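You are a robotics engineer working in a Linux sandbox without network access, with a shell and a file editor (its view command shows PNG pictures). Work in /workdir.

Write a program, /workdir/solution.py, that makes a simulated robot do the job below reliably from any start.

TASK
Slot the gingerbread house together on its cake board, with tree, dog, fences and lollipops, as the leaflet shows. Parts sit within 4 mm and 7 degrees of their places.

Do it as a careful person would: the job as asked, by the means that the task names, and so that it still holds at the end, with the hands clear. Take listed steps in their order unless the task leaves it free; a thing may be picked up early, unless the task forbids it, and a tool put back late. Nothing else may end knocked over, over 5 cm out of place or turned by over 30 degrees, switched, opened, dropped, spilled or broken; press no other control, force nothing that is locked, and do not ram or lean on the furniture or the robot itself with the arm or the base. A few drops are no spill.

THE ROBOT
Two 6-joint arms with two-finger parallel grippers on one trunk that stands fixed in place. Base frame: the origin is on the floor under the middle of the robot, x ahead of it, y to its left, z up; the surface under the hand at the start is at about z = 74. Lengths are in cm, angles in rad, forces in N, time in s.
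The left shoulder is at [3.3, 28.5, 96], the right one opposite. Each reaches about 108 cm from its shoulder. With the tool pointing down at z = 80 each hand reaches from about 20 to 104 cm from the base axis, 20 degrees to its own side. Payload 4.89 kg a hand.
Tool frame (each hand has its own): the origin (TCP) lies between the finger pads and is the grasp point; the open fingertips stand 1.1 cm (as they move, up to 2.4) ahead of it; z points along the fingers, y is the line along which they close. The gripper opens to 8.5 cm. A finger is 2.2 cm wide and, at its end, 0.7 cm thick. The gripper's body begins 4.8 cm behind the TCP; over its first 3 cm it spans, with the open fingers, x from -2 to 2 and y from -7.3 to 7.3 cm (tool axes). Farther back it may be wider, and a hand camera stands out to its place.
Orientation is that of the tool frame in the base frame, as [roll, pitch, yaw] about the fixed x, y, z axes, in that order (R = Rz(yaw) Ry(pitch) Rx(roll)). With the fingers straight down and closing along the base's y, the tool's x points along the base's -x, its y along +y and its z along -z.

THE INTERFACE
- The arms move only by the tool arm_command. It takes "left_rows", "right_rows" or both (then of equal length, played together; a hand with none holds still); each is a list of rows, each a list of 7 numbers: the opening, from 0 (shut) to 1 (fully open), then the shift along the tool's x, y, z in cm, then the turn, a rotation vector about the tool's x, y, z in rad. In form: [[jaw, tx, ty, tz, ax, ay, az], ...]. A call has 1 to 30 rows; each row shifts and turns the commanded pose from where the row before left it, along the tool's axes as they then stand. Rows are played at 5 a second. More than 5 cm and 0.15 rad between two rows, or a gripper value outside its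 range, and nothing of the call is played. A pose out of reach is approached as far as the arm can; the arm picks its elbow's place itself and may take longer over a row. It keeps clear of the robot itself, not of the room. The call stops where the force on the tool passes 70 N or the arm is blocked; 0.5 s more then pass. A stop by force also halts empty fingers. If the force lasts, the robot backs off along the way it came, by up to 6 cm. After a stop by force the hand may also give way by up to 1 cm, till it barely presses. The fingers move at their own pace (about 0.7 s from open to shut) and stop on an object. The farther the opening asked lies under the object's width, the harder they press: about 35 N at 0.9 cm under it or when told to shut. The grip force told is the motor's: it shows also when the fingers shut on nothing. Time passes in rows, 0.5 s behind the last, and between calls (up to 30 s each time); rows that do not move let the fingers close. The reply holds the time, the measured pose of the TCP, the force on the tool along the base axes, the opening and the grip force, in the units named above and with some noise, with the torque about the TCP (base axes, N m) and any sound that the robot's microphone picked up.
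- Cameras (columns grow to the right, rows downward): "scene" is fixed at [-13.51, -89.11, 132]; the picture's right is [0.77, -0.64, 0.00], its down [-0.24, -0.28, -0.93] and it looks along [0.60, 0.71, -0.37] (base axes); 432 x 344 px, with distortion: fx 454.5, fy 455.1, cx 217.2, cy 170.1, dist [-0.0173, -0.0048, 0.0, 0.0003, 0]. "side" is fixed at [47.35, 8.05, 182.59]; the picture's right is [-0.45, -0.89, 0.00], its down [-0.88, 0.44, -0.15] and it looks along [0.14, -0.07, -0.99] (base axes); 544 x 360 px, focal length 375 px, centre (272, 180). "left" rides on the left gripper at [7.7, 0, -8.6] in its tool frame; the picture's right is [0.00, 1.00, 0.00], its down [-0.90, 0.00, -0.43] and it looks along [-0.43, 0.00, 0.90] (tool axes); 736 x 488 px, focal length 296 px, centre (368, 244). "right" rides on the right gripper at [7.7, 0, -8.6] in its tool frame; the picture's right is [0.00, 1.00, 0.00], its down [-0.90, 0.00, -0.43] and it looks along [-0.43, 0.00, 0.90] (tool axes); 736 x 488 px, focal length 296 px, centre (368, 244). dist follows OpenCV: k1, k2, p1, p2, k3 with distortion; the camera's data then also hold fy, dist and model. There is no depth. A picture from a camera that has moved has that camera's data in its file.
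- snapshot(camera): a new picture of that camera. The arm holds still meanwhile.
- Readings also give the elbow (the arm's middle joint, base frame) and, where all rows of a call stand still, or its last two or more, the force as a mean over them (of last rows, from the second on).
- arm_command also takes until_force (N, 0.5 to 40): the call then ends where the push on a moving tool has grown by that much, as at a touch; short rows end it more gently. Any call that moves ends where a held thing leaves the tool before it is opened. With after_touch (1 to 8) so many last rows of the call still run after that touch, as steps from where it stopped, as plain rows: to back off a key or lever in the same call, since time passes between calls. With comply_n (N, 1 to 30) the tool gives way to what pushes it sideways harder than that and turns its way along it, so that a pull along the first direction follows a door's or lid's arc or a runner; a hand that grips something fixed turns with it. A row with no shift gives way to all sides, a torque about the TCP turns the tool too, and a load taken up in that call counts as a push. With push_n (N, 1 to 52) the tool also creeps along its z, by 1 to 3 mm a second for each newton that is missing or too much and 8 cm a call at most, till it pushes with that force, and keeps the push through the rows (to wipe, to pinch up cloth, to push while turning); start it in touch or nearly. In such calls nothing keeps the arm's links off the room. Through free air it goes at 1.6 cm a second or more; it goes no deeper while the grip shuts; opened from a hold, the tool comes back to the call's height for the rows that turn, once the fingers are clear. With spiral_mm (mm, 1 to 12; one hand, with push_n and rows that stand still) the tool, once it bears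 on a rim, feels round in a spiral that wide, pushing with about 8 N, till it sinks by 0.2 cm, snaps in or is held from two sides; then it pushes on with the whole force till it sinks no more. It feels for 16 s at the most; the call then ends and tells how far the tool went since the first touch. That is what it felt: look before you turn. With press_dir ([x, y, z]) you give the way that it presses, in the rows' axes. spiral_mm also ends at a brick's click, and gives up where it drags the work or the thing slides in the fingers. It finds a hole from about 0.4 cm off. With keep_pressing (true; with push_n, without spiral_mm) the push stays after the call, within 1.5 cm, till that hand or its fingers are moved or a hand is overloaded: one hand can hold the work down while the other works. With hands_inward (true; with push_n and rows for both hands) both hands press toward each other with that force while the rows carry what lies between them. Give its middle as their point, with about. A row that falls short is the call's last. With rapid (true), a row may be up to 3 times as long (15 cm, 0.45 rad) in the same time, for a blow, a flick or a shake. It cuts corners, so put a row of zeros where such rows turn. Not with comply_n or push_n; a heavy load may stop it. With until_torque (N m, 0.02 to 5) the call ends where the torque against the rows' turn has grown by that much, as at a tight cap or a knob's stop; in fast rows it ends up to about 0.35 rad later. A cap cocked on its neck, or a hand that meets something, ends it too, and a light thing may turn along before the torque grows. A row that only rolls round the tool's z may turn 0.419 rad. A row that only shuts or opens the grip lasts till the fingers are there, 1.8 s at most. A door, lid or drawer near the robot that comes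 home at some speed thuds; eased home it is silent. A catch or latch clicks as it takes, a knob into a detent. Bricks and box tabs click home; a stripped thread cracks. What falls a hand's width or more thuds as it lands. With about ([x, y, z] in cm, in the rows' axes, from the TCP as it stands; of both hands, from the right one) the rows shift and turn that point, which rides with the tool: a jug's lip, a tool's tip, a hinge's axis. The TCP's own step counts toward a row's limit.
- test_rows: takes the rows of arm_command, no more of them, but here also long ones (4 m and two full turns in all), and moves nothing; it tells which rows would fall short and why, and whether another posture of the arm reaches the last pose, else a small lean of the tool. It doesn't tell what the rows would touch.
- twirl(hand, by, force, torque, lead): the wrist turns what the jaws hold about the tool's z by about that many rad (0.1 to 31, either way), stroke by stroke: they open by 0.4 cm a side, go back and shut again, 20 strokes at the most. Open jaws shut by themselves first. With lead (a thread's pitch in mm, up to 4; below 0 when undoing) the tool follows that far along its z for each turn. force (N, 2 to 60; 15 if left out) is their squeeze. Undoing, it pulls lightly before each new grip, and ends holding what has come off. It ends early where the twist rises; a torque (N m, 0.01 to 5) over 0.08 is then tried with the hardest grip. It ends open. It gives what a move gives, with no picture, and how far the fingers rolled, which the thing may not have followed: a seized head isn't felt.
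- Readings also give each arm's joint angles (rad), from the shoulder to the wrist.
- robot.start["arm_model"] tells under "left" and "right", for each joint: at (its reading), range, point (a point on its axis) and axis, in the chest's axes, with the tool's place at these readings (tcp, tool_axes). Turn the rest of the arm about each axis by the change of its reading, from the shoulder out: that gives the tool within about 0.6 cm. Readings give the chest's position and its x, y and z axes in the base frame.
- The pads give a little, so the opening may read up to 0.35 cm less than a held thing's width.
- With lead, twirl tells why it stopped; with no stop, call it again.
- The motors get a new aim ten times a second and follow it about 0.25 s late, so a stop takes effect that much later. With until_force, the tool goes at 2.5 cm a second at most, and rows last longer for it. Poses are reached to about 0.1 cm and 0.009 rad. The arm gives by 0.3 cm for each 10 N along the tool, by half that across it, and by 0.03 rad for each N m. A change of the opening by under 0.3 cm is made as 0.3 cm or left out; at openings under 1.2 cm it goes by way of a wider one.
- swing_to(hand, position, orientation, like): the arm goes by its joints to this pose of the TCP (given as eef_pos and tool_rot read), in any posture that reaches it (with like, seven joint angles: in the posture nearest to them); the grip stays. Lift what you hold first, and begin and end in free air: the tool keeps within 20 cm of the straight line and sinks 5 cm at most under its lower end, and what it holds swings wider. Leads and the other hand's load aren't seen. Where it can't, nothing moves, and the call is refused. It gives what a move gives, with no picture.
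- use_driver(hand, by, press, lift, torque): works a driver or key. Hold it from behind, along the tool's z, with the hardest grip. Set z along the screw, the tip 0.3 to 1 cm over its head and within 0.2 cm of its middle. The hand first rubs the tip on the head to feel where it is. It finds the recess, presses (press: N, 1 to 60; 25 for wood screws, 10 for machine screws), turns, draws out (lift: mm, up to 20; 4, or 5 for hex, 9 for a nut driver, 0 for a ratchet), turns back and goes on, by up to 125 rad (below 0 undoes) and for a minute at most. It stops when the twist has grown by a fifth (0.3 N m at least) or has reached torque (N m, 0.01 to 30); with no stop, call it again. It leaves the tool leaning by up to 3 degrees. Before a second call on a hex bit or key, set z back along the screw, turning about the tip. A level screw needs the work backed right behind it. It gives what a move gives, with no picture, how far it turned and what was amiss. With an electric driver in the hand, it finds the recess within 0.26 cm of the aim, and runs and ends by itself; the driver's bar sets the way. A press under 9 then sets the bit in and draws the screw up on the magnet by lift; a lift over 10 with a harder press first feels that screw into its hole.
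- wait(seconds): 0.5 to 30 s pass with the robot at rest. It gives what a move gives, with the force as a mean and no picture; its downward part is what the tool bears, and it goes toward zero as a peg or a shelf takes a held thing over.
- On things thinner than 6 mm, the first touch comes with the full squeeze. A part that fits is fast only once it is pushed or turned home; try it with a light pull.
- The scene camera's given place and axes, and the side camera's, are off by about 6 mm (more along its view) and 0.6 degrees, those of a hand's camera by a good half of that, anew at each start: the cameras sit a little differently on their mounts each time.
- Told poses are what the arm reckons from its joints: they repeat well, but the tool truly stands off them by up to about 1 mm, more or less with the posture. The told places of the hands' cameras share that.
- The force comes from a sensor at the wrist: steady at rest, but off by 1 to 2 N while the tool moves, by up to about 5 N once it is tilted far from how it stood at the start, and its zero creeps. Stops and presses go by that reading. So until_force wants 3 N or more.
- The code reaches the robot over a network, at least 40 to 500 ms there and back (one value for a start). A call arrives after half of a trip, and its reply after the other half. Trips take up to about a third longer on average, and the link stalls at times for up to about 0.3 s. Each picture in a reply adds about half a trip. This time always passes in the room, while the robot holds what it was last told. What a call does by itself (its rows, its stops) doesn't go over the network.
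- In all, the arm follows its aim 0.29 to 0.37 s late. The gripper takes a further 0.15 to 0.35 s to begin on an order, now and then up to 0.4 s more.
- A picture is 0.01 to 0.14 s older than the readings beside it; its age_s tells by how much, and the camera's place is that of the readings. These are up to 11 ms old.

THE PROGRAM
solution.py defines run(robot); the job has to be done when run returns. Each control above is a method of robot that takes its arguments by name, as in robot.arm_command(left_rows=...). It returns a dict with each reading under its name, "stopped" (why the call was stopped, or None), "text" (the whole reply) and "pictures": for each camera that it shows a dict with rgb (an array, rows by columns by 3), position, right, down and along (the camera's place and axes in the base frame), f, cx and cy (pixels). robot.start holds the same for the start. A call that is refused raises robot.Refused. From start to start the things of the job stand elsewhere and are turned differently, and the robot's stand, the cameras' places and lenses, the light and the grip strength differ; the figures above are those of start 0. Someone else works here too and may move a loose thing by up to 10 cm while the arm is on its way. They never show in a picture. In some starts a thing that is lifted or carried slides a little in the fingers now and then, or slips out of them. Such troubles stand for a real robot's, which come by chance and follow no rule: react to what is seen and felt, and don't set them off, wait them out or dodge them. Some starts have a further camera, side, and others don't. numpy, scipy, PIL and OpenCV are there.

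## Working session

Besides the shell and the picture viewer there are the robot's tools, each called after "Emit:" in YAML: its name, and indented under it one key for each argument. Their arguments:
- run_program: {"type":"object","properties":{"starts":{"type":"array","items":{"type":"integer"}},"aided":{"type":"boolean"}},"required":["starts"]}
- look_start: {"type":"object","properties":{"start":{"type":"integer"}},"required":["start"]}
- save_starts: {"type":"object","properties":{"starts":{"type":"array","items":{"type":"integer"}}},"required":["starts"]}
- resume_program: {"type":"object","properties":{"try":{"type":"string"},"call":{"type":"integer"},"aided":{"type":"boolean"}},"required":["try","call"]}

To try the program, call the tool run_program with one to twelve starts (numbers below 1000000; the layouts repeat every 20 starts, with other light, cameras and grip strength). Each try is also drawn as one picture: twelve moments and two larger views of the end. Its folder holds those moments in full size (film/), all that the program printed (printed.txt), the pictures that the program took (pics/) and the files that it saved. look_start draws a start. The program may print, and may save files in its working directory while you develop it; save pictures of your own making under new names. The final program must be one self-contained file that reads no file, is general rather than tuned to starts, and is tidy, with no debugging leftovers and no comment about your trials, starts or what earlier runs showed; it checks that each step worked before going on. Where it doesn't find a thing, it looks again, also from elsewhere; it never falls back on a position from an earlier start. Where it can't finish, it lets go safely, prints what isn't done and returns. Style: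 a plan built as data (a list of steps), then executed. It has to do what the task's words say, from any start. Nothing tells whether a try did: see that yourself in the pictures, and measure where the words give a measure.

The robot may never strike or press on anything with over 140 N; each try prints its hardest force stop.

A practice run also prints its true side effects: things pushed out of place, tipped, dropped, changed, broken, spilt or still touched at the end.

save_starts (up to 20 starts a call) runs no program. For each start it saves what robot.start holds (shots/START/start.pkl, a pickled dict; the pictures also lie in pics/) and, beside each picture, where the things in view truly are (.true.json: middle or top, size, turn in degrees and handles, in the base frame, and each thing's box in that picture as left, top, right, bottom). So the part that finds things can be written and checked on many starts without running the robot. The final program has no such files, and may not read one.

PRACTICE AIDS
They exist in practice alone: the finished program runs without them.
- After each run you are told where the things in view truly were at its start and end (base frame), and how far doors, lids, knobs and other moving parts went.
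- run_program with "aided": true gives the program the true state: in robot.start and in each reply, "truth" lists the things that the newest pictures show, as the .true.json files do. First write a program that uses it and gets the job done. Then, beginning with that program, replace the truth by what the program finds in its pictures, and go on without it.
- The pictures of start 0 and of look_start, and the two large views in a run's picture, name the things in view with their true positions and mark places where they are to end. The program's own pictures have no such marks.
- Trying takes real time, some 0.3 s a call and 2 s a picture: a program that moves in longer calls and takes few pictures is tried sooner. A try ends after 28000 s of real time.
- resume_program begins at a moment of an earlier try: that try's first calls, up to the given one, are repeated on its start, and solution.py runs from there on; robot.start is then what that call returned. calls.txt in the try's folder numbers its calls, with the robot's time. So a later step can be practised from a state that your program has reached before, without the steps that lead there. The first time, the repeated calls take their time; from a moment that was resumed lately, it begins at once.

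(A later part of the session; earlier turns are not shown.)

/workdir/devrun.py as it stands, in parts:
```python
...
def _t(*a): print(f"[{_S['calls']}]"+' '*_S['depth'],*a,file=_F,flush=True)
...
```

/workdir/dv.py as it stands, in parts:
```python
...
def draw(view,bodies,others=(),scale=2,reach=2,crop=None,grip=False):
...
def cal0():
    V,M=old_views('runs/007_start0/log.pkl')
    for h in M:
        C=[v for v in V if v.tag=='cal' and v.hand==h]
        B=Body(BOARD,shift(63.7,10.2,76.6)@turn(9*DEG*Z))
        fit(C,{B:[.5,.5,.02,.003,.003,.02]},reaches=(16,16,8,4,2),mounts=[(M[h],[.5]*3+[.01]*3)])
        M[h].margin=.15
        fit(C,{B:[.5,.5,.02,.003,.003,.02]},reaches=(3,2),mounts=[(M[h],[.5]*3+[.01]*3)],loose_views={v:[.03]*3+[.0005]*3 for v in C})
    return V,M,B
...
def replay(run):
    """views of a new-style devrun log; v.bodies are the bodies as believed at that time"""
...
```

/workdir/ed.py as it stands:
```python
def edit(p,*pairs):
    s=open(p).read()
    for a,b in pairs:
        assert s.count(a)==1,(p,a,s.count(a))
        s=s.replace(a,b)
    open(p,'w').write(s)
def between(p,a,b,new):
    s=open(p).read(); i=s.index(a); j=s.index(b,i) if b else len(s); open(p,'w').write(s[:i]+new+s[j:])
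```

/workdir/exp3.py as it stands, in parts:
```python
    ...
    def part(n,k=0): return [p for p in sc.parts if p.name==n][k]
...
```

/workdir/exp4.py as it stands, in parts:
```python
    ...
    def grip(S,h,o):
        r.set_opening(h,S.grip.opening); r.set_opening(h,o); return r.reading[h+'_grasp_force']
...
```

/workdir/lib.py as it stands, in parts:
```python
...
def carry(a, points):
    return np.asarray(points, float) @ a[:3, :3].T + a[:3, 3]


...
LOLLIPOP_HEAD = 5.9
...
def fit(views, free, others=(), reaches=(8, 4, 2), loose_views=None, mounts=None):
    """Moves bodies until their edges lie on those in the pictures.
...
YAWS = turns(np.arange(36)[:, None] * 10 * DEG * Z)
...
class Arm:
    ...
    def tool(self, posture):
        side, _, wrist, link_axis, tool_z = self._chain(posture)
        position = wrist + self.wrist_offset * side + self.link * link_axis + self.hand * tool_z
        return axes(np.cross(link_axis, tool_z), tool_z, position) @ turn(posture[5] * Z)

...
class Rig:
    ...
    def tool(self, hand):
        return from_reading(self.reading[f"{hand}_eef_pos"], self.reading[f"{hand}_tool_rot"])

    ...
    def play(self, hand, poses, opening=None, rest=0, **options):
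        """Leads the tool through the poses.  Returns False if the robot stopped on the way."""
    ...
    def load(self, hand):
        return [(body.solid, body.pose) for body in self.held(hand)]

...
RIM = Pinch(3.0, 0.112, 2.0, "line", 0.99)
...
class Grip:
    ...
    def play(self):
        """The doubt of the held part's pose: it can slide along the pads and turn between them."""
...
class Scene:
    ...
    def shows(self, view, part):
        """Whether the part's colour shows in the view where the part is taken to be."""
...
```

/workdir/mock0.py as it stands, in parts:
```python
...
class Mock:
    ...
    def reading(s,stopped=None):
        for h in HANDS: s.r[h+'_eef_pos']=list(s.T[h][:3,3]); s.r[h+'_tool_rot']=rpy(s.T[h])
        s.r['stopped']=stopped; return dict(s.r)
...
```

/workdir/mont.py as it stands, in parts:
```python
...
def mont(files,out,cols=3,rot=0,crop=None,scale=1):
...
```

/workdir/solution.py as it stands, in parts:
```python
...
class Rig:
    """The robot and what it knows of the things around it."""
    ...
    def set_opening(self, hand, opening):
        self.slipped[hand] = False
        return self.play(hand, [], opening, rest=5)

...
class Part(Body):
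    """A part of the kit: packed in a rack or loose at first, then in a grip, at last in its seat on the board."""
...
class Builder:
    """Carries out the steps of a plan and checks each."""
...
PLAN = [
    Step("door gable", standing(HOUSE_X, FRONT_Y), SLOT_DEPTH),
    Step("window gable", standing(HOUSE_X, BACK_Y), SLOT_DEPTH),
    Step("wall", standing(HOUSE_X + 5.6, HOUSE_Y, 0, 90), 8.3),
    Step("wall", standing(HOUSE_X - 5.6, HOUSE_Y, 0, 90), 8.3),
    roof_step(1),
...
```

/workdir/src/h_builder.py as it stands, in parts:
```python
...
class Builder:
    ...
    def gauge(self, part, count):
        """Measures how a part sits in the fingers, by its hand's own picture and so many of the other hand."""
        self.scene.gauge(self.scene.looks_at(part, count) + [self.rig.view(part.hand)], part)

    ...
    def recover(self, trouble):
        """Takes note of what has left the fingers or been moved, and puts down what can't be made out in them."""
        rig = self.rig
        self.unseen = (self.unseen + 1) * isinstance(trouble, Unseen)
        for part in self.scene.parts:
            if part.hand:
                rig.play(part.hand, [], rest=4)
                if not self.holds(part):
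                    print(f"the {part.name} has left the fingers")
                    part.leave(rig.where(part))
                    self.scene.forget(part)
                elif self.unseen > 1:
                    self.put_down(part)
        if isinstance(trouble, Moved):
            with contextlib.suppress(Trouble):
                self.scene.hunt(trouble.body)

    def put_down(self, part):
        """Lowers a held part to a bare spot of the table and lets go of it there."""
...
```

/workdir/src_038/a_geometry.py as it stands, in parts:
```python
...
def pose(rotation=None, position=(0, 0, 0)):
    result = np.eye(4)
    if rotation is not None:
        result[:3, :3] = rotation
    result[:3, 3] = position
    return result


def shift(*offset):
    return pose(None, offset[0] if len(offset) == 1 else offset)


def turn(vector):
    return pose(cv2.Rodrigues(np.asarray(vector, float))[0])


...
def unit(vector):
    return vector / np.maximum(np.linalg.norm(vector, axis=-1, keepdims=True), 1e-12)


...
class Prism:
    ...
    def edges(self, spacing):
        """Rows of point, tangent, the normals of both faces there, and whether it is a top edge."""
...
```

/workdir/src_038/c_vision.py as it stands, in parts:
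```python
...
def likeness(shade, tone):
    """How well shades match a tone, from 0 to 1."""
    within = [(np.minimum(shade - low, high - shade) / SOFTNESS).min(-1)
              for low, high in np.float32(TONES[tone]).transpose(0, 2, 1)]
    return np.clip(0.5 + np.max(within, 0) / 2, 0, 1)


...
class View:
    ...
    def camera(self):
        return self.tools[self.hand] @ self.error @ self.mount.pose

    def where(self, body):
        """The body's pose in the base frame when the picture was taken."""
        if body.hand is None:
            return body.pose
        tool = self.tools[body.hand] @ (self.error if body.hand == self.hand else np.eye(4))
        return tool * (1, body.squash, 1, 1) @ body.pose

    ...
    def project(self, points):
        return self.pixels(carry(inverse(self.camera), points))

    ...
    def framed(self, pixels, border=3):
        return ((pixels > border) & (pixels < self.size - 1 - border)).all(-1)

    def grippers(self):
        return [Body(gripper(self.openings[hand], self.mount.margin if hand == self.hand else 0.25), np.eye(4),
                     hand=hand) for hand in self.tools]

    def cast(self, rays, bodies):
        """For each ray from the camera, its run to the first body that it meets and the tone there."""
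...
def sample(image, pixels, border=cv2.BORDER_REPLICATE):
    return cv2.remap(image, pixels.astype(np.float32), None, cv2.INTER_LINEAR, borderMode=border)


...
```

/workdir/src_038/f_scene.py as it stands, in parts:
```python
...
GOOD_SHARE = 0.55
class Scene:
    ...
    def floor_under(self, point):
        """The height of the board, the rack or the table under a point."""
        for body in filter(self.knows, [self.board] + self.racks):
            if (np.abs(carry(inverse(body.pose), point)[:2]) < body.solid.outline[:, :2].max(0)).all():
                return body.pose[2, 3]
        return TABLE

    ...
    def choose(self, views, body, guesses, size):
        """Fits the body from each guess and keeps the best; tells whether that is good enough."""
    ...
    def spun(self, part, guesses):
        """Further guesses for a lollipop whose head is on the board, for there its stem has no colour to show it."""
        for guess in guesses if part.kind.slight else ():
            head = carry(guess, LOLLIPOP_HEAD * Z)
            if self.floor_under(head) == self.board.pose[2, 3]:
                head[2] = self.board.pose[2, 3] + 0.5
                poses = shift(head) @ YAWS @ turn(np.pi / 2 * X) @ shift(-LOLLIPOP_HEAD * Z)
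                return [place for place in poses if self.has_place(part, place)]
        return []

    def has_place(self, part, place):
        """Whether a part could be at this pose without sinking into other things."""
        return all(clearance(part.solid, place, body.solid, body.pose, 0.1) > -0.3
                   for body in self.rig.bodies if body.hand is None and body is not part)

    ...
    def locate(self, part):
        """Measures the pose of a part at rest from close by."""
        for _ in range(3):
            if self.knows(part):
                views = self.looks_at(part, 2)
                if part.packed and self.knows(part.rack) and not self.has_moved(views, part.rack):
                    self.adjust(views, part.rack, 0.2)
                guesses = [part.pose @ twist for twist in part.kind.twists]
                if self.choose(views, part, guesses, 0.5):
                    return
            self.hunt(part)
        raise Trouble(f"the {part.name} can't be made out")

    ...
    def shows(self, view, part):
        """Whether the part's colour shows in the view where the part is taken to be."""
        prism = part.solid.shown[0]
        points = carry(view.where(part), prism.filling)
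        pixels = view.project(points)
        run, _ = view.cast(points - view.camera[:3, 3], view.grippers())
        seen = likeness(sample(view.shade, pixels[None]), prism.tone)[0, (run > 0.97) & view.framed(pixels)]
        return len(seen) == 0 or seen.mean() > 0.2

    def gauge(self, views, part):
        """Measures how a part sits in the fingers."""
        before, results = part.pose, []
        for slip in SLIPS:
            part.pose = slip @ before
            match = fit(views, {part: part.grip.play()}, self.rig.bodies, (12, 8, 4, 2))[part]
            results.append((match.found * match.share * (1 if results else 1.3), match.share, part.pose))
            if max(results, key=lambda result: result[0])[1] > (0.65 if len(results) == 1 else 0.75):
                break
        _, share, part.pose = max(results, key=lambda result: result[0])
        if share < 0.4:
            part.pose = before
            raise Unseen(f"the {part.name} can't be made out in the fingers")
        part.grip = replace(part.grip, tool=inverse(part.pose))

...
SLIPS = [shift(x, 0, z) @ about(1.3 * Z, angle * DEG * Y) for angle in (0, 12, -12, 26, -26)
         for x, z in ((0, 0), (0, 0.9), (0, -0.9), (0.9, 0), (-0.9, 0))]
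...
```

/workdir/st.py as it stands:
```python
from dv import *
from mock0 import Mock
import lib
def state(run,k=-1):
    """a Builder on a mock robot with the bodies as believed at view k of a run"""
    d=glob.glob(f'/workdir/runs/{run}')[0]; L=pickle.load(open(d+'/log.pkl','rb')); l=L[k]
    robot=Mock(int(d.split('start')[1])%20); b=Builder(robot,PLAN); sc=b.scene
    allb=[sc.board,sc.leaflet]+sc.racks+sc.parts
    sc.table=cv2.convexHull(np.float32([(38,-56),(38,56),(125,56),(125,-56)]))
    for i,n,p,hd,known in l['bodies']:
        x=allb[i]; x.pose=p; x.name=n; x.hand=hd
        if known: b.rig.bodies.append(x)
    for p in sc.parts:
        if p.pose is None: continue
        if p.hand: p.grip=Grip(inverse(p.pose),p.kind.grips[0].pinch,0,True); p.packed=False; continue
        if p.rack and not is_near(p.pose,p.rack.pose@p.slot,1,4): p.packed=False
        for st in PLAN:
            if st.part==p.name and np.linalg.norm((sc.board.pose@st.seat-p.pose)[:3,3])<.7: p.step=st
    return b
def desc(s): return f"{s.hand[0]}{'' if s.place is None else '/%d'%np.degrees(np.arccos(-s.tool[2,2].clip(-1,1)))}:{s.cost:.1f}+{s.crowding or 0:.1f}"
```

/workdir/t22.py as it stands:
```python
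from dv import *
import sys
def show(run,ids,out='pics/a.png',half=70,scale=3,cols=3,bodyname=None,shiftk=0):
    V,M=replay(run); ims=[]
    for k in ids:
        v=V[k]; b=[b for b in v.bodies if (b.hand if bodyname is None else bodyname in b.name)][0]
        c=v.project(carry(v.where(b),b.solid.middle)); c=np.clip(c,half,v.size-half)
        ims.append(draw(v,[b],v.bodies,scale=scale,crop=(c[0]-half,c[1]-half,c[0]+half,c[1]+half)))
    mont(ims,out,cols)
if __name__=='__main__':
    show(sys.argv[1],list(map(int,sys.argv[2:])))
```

View /workdir/pics/a.png

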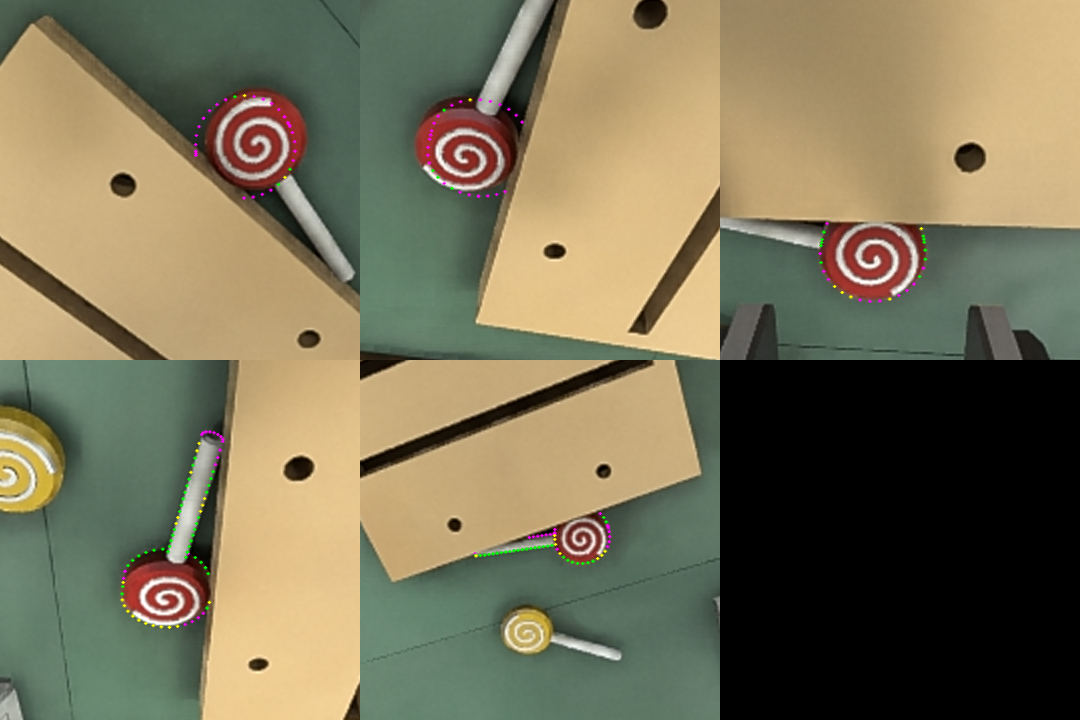

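```bash
cd /workdir; cat > t36.py <<'E'
from dv import *
import sys
# shows() on all own views of held parts
out={}
for d in sorted(glob.glob('runs/038*')):
    V,M=replay(d[5:]); L=pickle.load(open(d+'/log.pkl','rb'))
    for k,l in enumerate(L):
        held=[b for b in l['bodies'] if b[3]==l['hand']]
        if not held or 'lolli' not in held[0][1] and len(sys.argv)<2: continue
        v=V[k]; p=v.all[held[0][0]]; prism=p.solid.shown[0]
        pts=carry(v.where(p),prism.filling); px=v.project(pts); run,_=v.cast(pts-v.camera[:3,3],v.grippers())
        seen=likeness(sample(v.shade,px[None]),prism.tone)[0,(run>.97)&v.framed(px)]
        out.setdefault((d[9:],p.name),[]).append(f"{k}:{seen.mean():.2f}/{len(seen)}")
for k,v in out.items(): print(*k,*v)
E
python3 t36.py; sed -n 1,75p src/c_vision.py
```

```text
start22 red lollipop 159:0.75/70 166:0.61/70 169:0.62/70 170:0.55/70 171:0.56/70 172:0.57/70 173:0.56/70
start22 yellow lollipop 179:0.63/70 182:0.64/70 189:0.59/70 192:0.66/70 193:0.61/70 194:0.62/70 195:0.62/70 196:0.60/70
start24 red lollipop 160:0.75/70 164:0.68/70 167:0.66/70 168:0.66/70 169:0.67/70 170:0.67/70 171:0.67/70
start24 yellow lollipop 179:0.58/70 186:0.73/70 189:0.69/70 190:0.67/70 194:0.67/70 197:0.58/70 198:0.67/70 202:0.62/70 205:0.62/70 206:0.68/70 207:0.70/70 208:0.70/70 209:0.70/70
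start28 red lollipop 150:0.69/70 159:0.72/70 162:0.63/70 163:0.64/70 164:0.64/70 165:0.65/70 166:0.64/70
start28 yellow lollipop 175:0.56/70 178:0.68/70 179:0.61/70 180:0.60/70 181:0.62/70 182:0.60/70
start30 red lollipop 148:0.79/70 154:0.60/70 161:0.59/70 164:0.65/70 165:0.60/70 166:0.58/70 167:0.58/70 168:0.58/70 172:0.66/70 176:0.63/70 179:0.66/70 180:0.67/70 181:0.65/70 182:0.65/70 183:0.66/70
start30 yellow lollipop 192:0.69/70 195:0.66/70 196:0.67/70 197:0.64/70 198:0.64/70 199:0.64/70 206:0.66/70 209:0.55/70 210:0.52/70 211:0.51/70 212:0.51/70 213:0.47/70
start32 red lollipop 147:0.12/70 148:0.12/70 158:0.16/70 161:0.73/70 168:0.68/70 171:0.71/70 172:0.73/70 173:0.73/70 174:0.72/70 175:0.73/70
start32 yellow lollipop 184:0.73/70 187:0.64/70 188:0.62/70 189:0.63/70 190:0.62/70 191:0.61/70
start33 red lollipop 143:0.66/70 147:0.56/70 150:0.69/70 151:0.69/70 152:0.68/70 153:0.68/70 154:0.69/70
start33 yellow lollipop 160:0.61/70 164:0.62/70 167:0.74/70 168:0.75/70 169:0.74/70 170:0.74/70 171:0.74/70
start35 red lollipop 149:0.90/70 152:0.77/70 159:0.38/70 162:0.57/70 163:0.63/70 164:0.63/70 165:0.61/70 166:0.60/70
start35 yellow lollipop 172:0.65/70 176:0.55/70 179:0.30/70 186:0.57/70 189:0.61/70 190:0.66/70 191:0.65/70 192:0.64/70 193:0.62/70
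start39 red lollipop 162:0.61/70 169:0.85/70 172:0.79/70 173:0.77/70 174:0.78/70 175:0.78/70 176:0.78/70
start39 yellow lollipop 182:0.75/70 184:0.66/70 187:0.74/70 188:0.74/70 189:0.75/70 190:0.75/70 191:0.75/70


# --------------------------------------------------------------- pictures

# For each tone, boxes of hue (degrees), saturation and brightness as a multiple of the table's.
WHITE = ((-99, 399), (-1, 0.11), (0.85, 9))
TONES = {
    "biscuit": [((14, 31), (0.15, 2), (0.1, 9))],
    "wood": [((31, 64), (0.27, 0.64), (0.35, 9))],
    "fir": [((76, 140), (0.30, 2), (0.1, 1.6))],
    "white": [WHITE],
    "red": [((-30, 13), (0.22, 2), (0.2, 9))],
    "yellow": [((41, 66), (0.36, 2), (0.5, 9)), ((38, 66), (0.58, 2), (0.1, 9))],
    "stem": [((-99, 399), (-1, 0.11), (0.7, 9)), ((15, 80), (-1, 0.22), (0.7, 9)), ((175, 260), (-1, 0.25), (0.6, 9))],
    "mint": [WHITE, ((-30, 16), (0.05, 2), (0.3, 9))],
    "paper": [((-99, 399), (-1, 0.10), (0.6, 9)), ((0, 80), (-1, 0.16), (0.8, 9))],
    "table": [((92, 155), (0.11, 0.29), (0.25, 1.7))],
}
SOFTNESS = np.float32([2.5, 0.035, 0.15])
TABLE_COLOUR = np.float32([0.866, 1.07, 0.882])
CONTRASTS = np.float32([[1, 0, 0.12], [-1, -0.7, 0.22], [0, 0.7, 0.06]])
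GAMMA = 2.2


def shades(colours):
    """Hue, saturation and brightness of balanced colours."""
    result = cv2.cvtColor(np.float32(colours).reshape(1, -1, 3), cv2.COLOR_RGB2HSV).reshape(colours.shape)
    result[..., 0] = (result[..., 0] + 60) % 360 - 60
    return result


def likeness(shade, tone):
    """How well shades match a tone, from 0 to 1."""
    within = [(np.minimum(shade - low, high - shade) / SOFTNESS).min(-1)
              for low, high in np.float32(TONES[tone]).transpose(0, 2, 1)]
    return np.clip(0.5 + np.max(within, 0) / 2, 0, 1)


@dataclass(eq=False)
class Mount:
    """Where a camera sits in its tool frame, by how much that may be off, and its colour gains."""
    pose: np.ndarray
    margin: float = 0.9
    gains: np.ndarray = None

    def balance(self, pictures):
        """Sets the gains so that the green table in these pictures gets its own colour."""
        colours = np.vstack([np.float32(rgb[::4, ::4]).reshape(-1, 3) for rgb in pictures])
        hue, saturation, brightness = shades(colours).T
        green = (np.abs(hue - 125) < 45) & (np.abs(saturation - 0.2) < 0.1) & (brightness > 60)
        self.gains = TABLE_COLOUR / (np.median(colours[green], 0) if green.any() else 130 * TABLE_COLOUR)


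class View:
    """One picture of a hand camera, with the state of both hands at that moment."""

    def __init__(self, hand, picture, tools, openings, mount):
        self.hand, self.tools, self.openings, self.mount = hand, tools, openings, mount
        self.focal, self.centre = picture["f"], np.array([picture["cx"], picture["cy"]]) - 0.5
        self.rgb = np.asarray(picture["rgb"])
        self.size = np.array(self.rgb.shape[1::-1])
        self.error = np.eye(4)

    def light(self):
        """The picture in linear light, balanced and a little smoothed."""
        return cv2.GaussianBlur(np.float32((self.rgb + 1.0) * self.mount.gains) ** GAMMA, (0, 0), 0.6)

    def shade(self):
        return shades(self.light ** (1 / GAMMA))

    @property
    def camera(self):
        return self.tools[self.hand] @ self.error @ self.mount.pose
```

```bash
cd /workdir; rm pics/a.png; python3 - <<'E'
from t22 import *
V,M=replay('038_start32'); ims=[]
for r,k in (('038_start32',147),('038_start32',158),('038_start32',161),('038_start35',159),('038_start35',179),('038_start35',176)):
    V,M=replay(r); v=V[k]; b=[b for b in v.bodies if b.hand][0]
    c=v.project(carry(v.where(b),b.solid.middle)); c=np.clip(c,90,v.size-90)
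    ims.append(draw(v,[b],v.bodies,scale=2,crop=(c[0]-90,c[1]-90,c[0]+90,c[1]+90)))
    print([(t['centre'],t['tilt']) for t in v.log['truth'] if t['name']==b.name],carry(v.where(b),b.solid.middle))
mont(ims,'pics/a.png',3)
E
```

```text
[([91.9, -35.1, 74.5], 90)] [ 90.147 -32.315  77.425]
[([93.4, -32.6, 77.0], 90)] [ 93.526 -32.508  76.969]
[([63.1, 11.9, 77.0], 90)] [63.068 11.916 76.948]
[([92.0, 27.1, 81.6], 1)] [91.949 27.049 81.728]
[([54.0, -24.0, 77.1], 89)] [ 53.938 -24.066  77.01 ]
[([55.7, -22.9, 81.3], 0)] [ 55.638 -22.902  81.457]
```

View /workdir/pics/a.png

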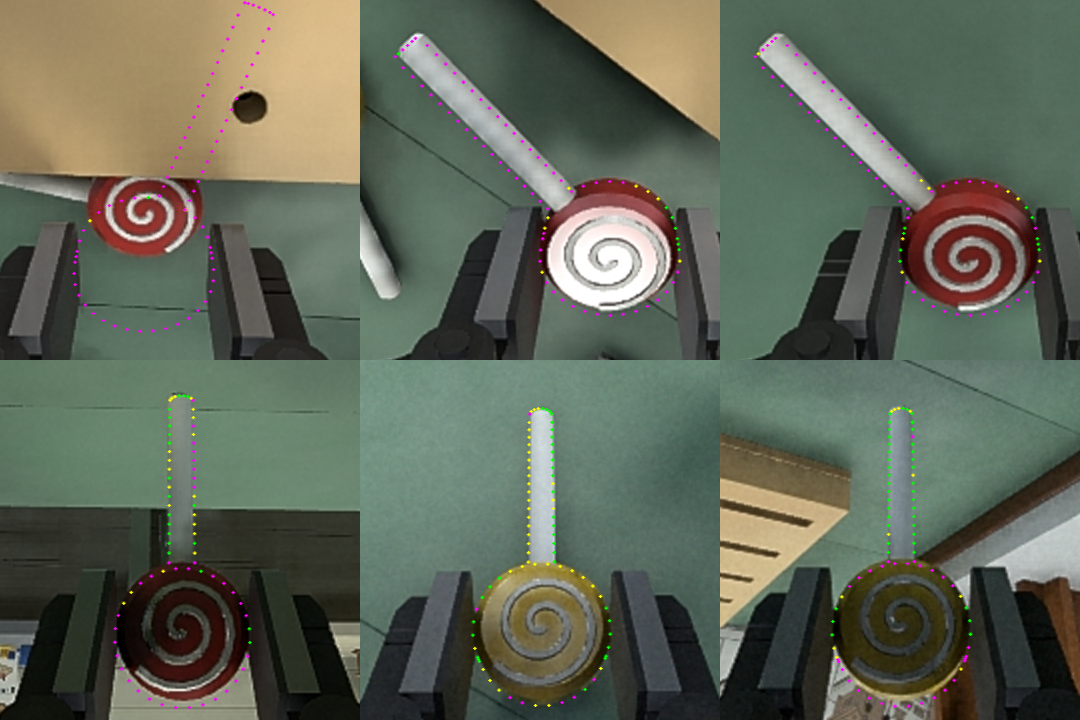

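```bash
cd /workdir; python3 - <<'E'
from ed import *
edit('src/f_scene.py',
('''        """Whether the part's colour shows in the view where the part is taken to be."""
        prism = part.solid.shown[0]
''','''        """Whether a held part shows where it is taken to be: by its colour or, as a glare may hide that, by its edges."""
        prism, before = part.solid.shown[0], part.pose
'''),
('''        return len(seen) == 0 or seen.mean() > 0.2
''','''        match = fit([view], {part: part.grip.play()}, self.rig.bodies, (8, 4, 2))[part]
        part.pose = before
        return len(seen) == 0 or seen.mean() > 0.2 or match.share > GOOD_SHARE
'''),
('''        """Further guesses for a lollipop whose head is on the board, for there its stem has no colour to show it."""
''','''        """Further guesses for a lying lollipop whose stem may not have shown: on the white board or behind something."""
'''),
('''            if self.floor_under(head) == self.board.pose[2, 3]:
                head[2] = self.board.pose[2, 3] + 0.5
                poses = shift(head) @ YAWS @ turn(np.pi / 2 * X) @ shift(-LOLLIPOP_HEAD * Z)
''','''            floor = self.floor_under(head)
            if head[2] < floor + 2 and (floor == self.board.pose[2, 3] or not self.has_place(part, guess)):
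                poses = shift(*head[:2], floor + 0.5) @ YAWS @ turn(np.pi / 2 * X) @ shift(-LOLLIPOP_HEAD * Z)
'''),
('''                guesses = [part.pose @ twist for twist in part.kind.twists]
''','''                guesses = [part.pose @ twist for twist in part.kind.twists] + self.spun(part, [part.pose])
'''),
('''        before, results = part.pose, []
        for slip in SLIPS:
''','''        before, results = part.pose, []
        down = unit(-self.rig.tool(part.hand)[2, :3] * (1, 0, 1))
        for slip in SLIPS + [shift(run * down) for run in (1.6, 2.3, 3.0)]:
'''))
E
python3 build.py; cat > t37.py <<'E'
from st import *
for r,ks in (('038_start32',(147,148,158,161,168)),('038_start35',(159,179,176))):
    V,M=replay(r)
    for k in ks:
        b=state(r,k); v=V[k]; p=[p for p in b.scene.parts if p.hand][0]; p.grip.pinch=RIM; before=p.pose
        m=fit([v],{p:p.grip.play()},b.rig.bodies,(8,4,2))[p]; p.pose=before; print(r,k,m.found,m.expected,b.scene.shows(v,p))
r='038_start32'; V,M=replay(r); b=state(r,144); p=[p for p in b.scene.parts if p.name=='red lollipop'][0]
t=time.time(); g=[p.pose@t for t in p.kind.twists]+b.scene.spun(p,[p.pose]); print(len(g),b.scene.choose(V[144:146],p,g,.5),p.middle,time.time()-t)
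E
python3 t37.py; grep -n "def unit" -A4 src/a_geometry.py
```

```text
038_start32 147 2 78 False
038_start32 148 3 78 False
038_start32 158 59 79 True
038_start32 161 68 79 True
038_start32 168 57 72 True
038_start35 159 71 76 True
038_start35 179 77 82 True
038_start35 176 75 82 True
25 True [ 91.99  -35.129  74.496] 1.1970155239105225
86:def unit(vector):
87-    return vector / np.maximum(np.linalg.norm(vector, axis=-1, keepdims=True), 1e-12)
88-
89-
90-def axes(y, z, position=(0, 0, 0)):
```

```bash
cd /workdir; python3 - <<'E'
from ed import *
edit('src/h_builder.py',
('''                elif self.unseen > 1:
                    self.put_down(part)
''','''                elif self.unseen > 1:
                    self.put_down(part)
                elif rig.slipped[part.hand]:
                    with contextlib.suppress(Trouble):
                        self.gauge(part, 2)
'''),
('''"""Takes note of what has left the fingers or been moved, and puts down what can't be made out in them."""''',
'''"""Takes note of what has slid, left the fingers or been moved, and puts down what can't be made out."""'''))
E
for f in runs/*/trace.txt; do grep -n 'cmd.*left the tool' $f | while IFS=: read n rest; do echo "$f $(head -n $n $f | grep 'carry_out' | tail -1 | cut -c1-40) | $(head -n $n $f | grep -E ' (set_in|lay_down|hand_over|grasp|lower) ' | tail -1 | cut -c1-30) | $(echo $rest | cut -c1-130)"; done; done
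```

```text
runs/015_start2/trace.txt  |  | [155] cmd right {} pos [ 64.37 -38.95 76.52] F [-0.3 -0.4 0.3] w 2.79 | stopped in row 5 (right hand): the held thing left the too
runs/015_start2/trace.txt  |  | [163] cmd right {} pos [ 64.37 -38.95 76.53] F [ 0.2 -0.1 0.5] w 3.13 | stopped in row 5 (right hand): the held thing left the too
runs/015_start4/trace.txt  |  | [235] cmd right {} pos [85.75 -7.52 77.13] F [ 0.4 -0.6 1.7] w 0.2 | stopped in row 4 (right hand): the held thing left the tool; 
runs/017_start5/trace.txt  |  | [538] cmd left {} pos [ 44.91 -18.07 76.5 ] F [-0.6 -0.7 -0.5] w 2.83 | stopped in row 5 (left hand): the held thing left the tool
runs/017_start8/trace.txt  |  | [515] cmd right {} pos [ 43.75 -35.24 76.53] F [ 0.4 -1.4 -0.3] w 2.93 | stopped in row 5 (right hand): the held thing left the to
runs/019_start3/trace.txt [380] carry_out peppermint stick t=1049  | [386]  grasp peppermint stick  | [388] cmd right {} pos [ 69.5 -37.91 76.59] F [-0.1 -0.4 0.9] w 1.37 | stopped in row 5 (right hand): the held thing left the tool
runs/021_start12/trace.txt  |  | [193] cmd right {} pos [104.62 -34.15 76.65] F [0.6 0.9 0.2] w 2.81 | stopped in row 5 (right hand): the held thing left the tool;
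runs/021_start15/trace.txt  |  | [219] cmd right {} pos [ 57.98 -30.71 76.53] F [ 0.2 -0.4 0.7] w 3.08 | stopped in row 5 (right hand): the held thing left the too
runs/022_start4/trace.txt  |  | [812] cmd right {} pos [ 57.83 -36.24 76.69] F [ 0.5 -1.8 -1.1] w 1.24 | stopped in row 5 (right hand): the held thing left the to
runs/023_start15/trace.txt  |  | [96] cmd right {} pos [65.09 32.04 81.33] F [ 0.2 -1.3 1.4] w 1.25 | stopped in row 5 (right hand): the held thing left the tool; 
runs/023_start15/trace.txt  |  | [172] cmd right {} pos [65.74 31.82 81.34] F [-0.6 -2. 2.3] w 0.62 | stopped in row 5 (right hand): the held thing left the tool; 
runs/023_start15/trace.txt  |  | [338] cmd right {} pos [ 78.99 -24.13 81.31] F [-0.4 0.7 0.2] w 0.9 | stopped in row 5 (right hand): the held thing left the tool;
runs/023_start15/trace.txt  |  | [342] cmd right {} pos [ 78.48 -24.16 81.27] F [ 0.5 -0.1 0.7] w 0.7 | stopped in row 5 (right hand): the held thing left the tool
runs/023_start15/trace.txt  |  | [374] cmd right {} pos [ 79.01 -24.12 81.29] F [-0.3 0.3 0.7] w 1.13 | stopped in row 8 (right hand): the held thing left the tool
runs/024_start3/trace.txt [740] carry_out yellow lollipop t=2096 c | [749]  grasp yellow lollipop r | [752] cmd right {} pos [ 85.95 -12.83 76.44] F [ 2. -2.6 -1.6] w 3.76 | stopped in row 5 (right hand): the held thing left the too
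runs/024_start5/trace.txt [345] carry_out roof panel t=879 cpu=130 | [353]  grasp roof panel right | [357] cmd right {} pos [47.78 26.62 79.75] F [-0.4 -0.7 -0.6] w 1.76 | stopped in row 6 (right hand): the held thing left the tool
runs/024_start6/trace.txt [771] carry_out yellow lollipop t=2158 c | [780]  grasp yellow lollipop l | [783] cmd left {} pos [84.48 -8.08 76.76] F [0.3 0.9 1.1] w 3.65 | stopped in row 5 (left hand): the held thing left the tool; |
runs/024_start7/trace.txt [385] carry_out peppermint stick t=996 c | [392]  grasp peppermint stick  | [395] cmd right {} pos [ 62.62 -30.16 76.77] F [-0.6 -0.2 0.5] w 1.36 | stopped in row 5 (right hand): the held thing left the too
runs/024_start7/trace.txt [385] carry_out peppermint stick t=996 c | [392]  grasp peppermint stick  | [396] cmd right {} pos [ 62.6 -30.13 79.19] F [-0.9 0.1 -0.1] w 2.11 | stopped in row 6 (right hand): the held thing left the tool
runs/024_start7/trace.txt [763] carry_out red lollipop t=2045 cpu= | [772]  grasp red lollipop righ | [775] cmd right {} pos [ 89.98 -27.43 76.63] F [-1.3 2.5 -2.4] w 2.75 | stopped in row 5 (right hand): the held thing left the too
runs/024_start7/trace.txt [1259] carry_out yellow lollipop t=3381  | [1266]  grasp yellow lollipop  | [1269] cmd right {} pos [ 95.89 -17. 76.71] F [-0.6 2. -0.4] w 2.84 | stopped in row 5 (right hand): the held thing left the tool;
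runs/030_start14/trace.txt [471] carry_out pointed tree half t=1215 | [481]  set_in pointed tree hal | [483] cmd right {} pos [73.24 -9.11 98.59] F [ 0. -1. 0.4] w 0.59 | stopped in row 20 (right hand): the held thing left the tool |
runs/038_start30/trace.txt [614] carry_out fence t=1664 cpu=157 | [626]  set_in fence | [627] cmd right {} pos [ 76.34 -29.14 82.1 ] F [-1.3 -0.4 -0.2] w 0.68 | stopped in row 1 (right hand): the held thing left the to
```

```bash
cd /workdir; cat > devdrop.py <<'E'
_D={'due':None,'done':set(),'R':None,'P':0.25}
_oldtake=Part.take
def _take(s,hand,grip):
    fresh=s.hand is None; _oldtake(s,hand,grip)
    if _D['R'] is None: _D['R']=np.random.default_rng(int(_S['builder'].rig.robot.start['pictures']['left']['rgb'].sum()))
    if fresh and id(s) not in _D['done']:
        _D['done'].add(id(s))
        if _D['R'].random()<_D['P']: _D['due']=(s,max(_D['R'].uniform(-.25,1),0))
Part.take=_take
_oldfollow=Rig.follow
def _follow(s,hand,path,goal,opening=None):
    if not _D['due'] or _D['due'][0].hand!=hand: return _oldfollow(s,hand,path,goal,opening)
    part,share=_D['due']; _D['due']=None; k=int(share*len(path))
    if k: _oldfollow(s,hand,path[:k],path[k-1],opening)
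    _t('DROP',part.name,'share %.2f'%share,carry(s.where(part),part.solid.middle)); print('injected drop',part.name)
    o=s.order[hand]; s.set_opening(hand,min(o+.8,8.5)); s.play(hand,[],rest=5); s.set_opening(hand,o)
    s.slipped[hand]=True; s.reading['stopped']='the held thing left the tool'
    return False
Rig.follow=_follow
_oldcarry=Builder.carry_out
def _carry(s,step):
    try: _oldcarry(s,step)
    except Trouble as e:
        print('GIVEN UP',e); _t('GIVEN UP',e); s.plan=[x for x in s.plan if x is not step]
        if any(x.part==step.part for x in PLAN[:6]): s.plan=[x for x in s.plan if x not in PLAN[:7] or any(p.step is x for p in s.scene.parts)]
        for p in s.scene.parts:
            if p.hand: s.put_down(p)
Builder.carry_out=lambda s,step: _carry(s,step) if step in s.plan else None
E
cat build.py; python3 build.py devrun.py devdrop.py; tail -5 solution.py; rm -rf src_039; cp -r src src_039
```

```text
import glob,sys
def text(upto='z'):
    return ''.join(open(f).read() for f in sorted(glob.glob('/workdir/src/*.py')) if f.split('/')[-1][0]<=upto)
if __name__=='__main__':
    t=text()
    open('/workdir/lib.py','w').write(t)
    for extra in sys.argv[1:]: t+='\n\n'+open(extra).read()
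    open('/workdir/solution.py','w').write(t)
        print('GIVEN UP',e); _t('GIVEN UP',e); s.plan=[x for x in s.plan if x is not step]
        if any(x.part==step.part for x in PLAN[:6]): s.plan=[x for x in s.plan if x not in PLAN[:7] or any(p.step is x for p in s.scene.parts)]
        for p in s.scene.parts:
            if p.hand: s.put_down(p)
Builder.carry_out=lambda s,step: _carry(s,step) if step in s.plan else None
```

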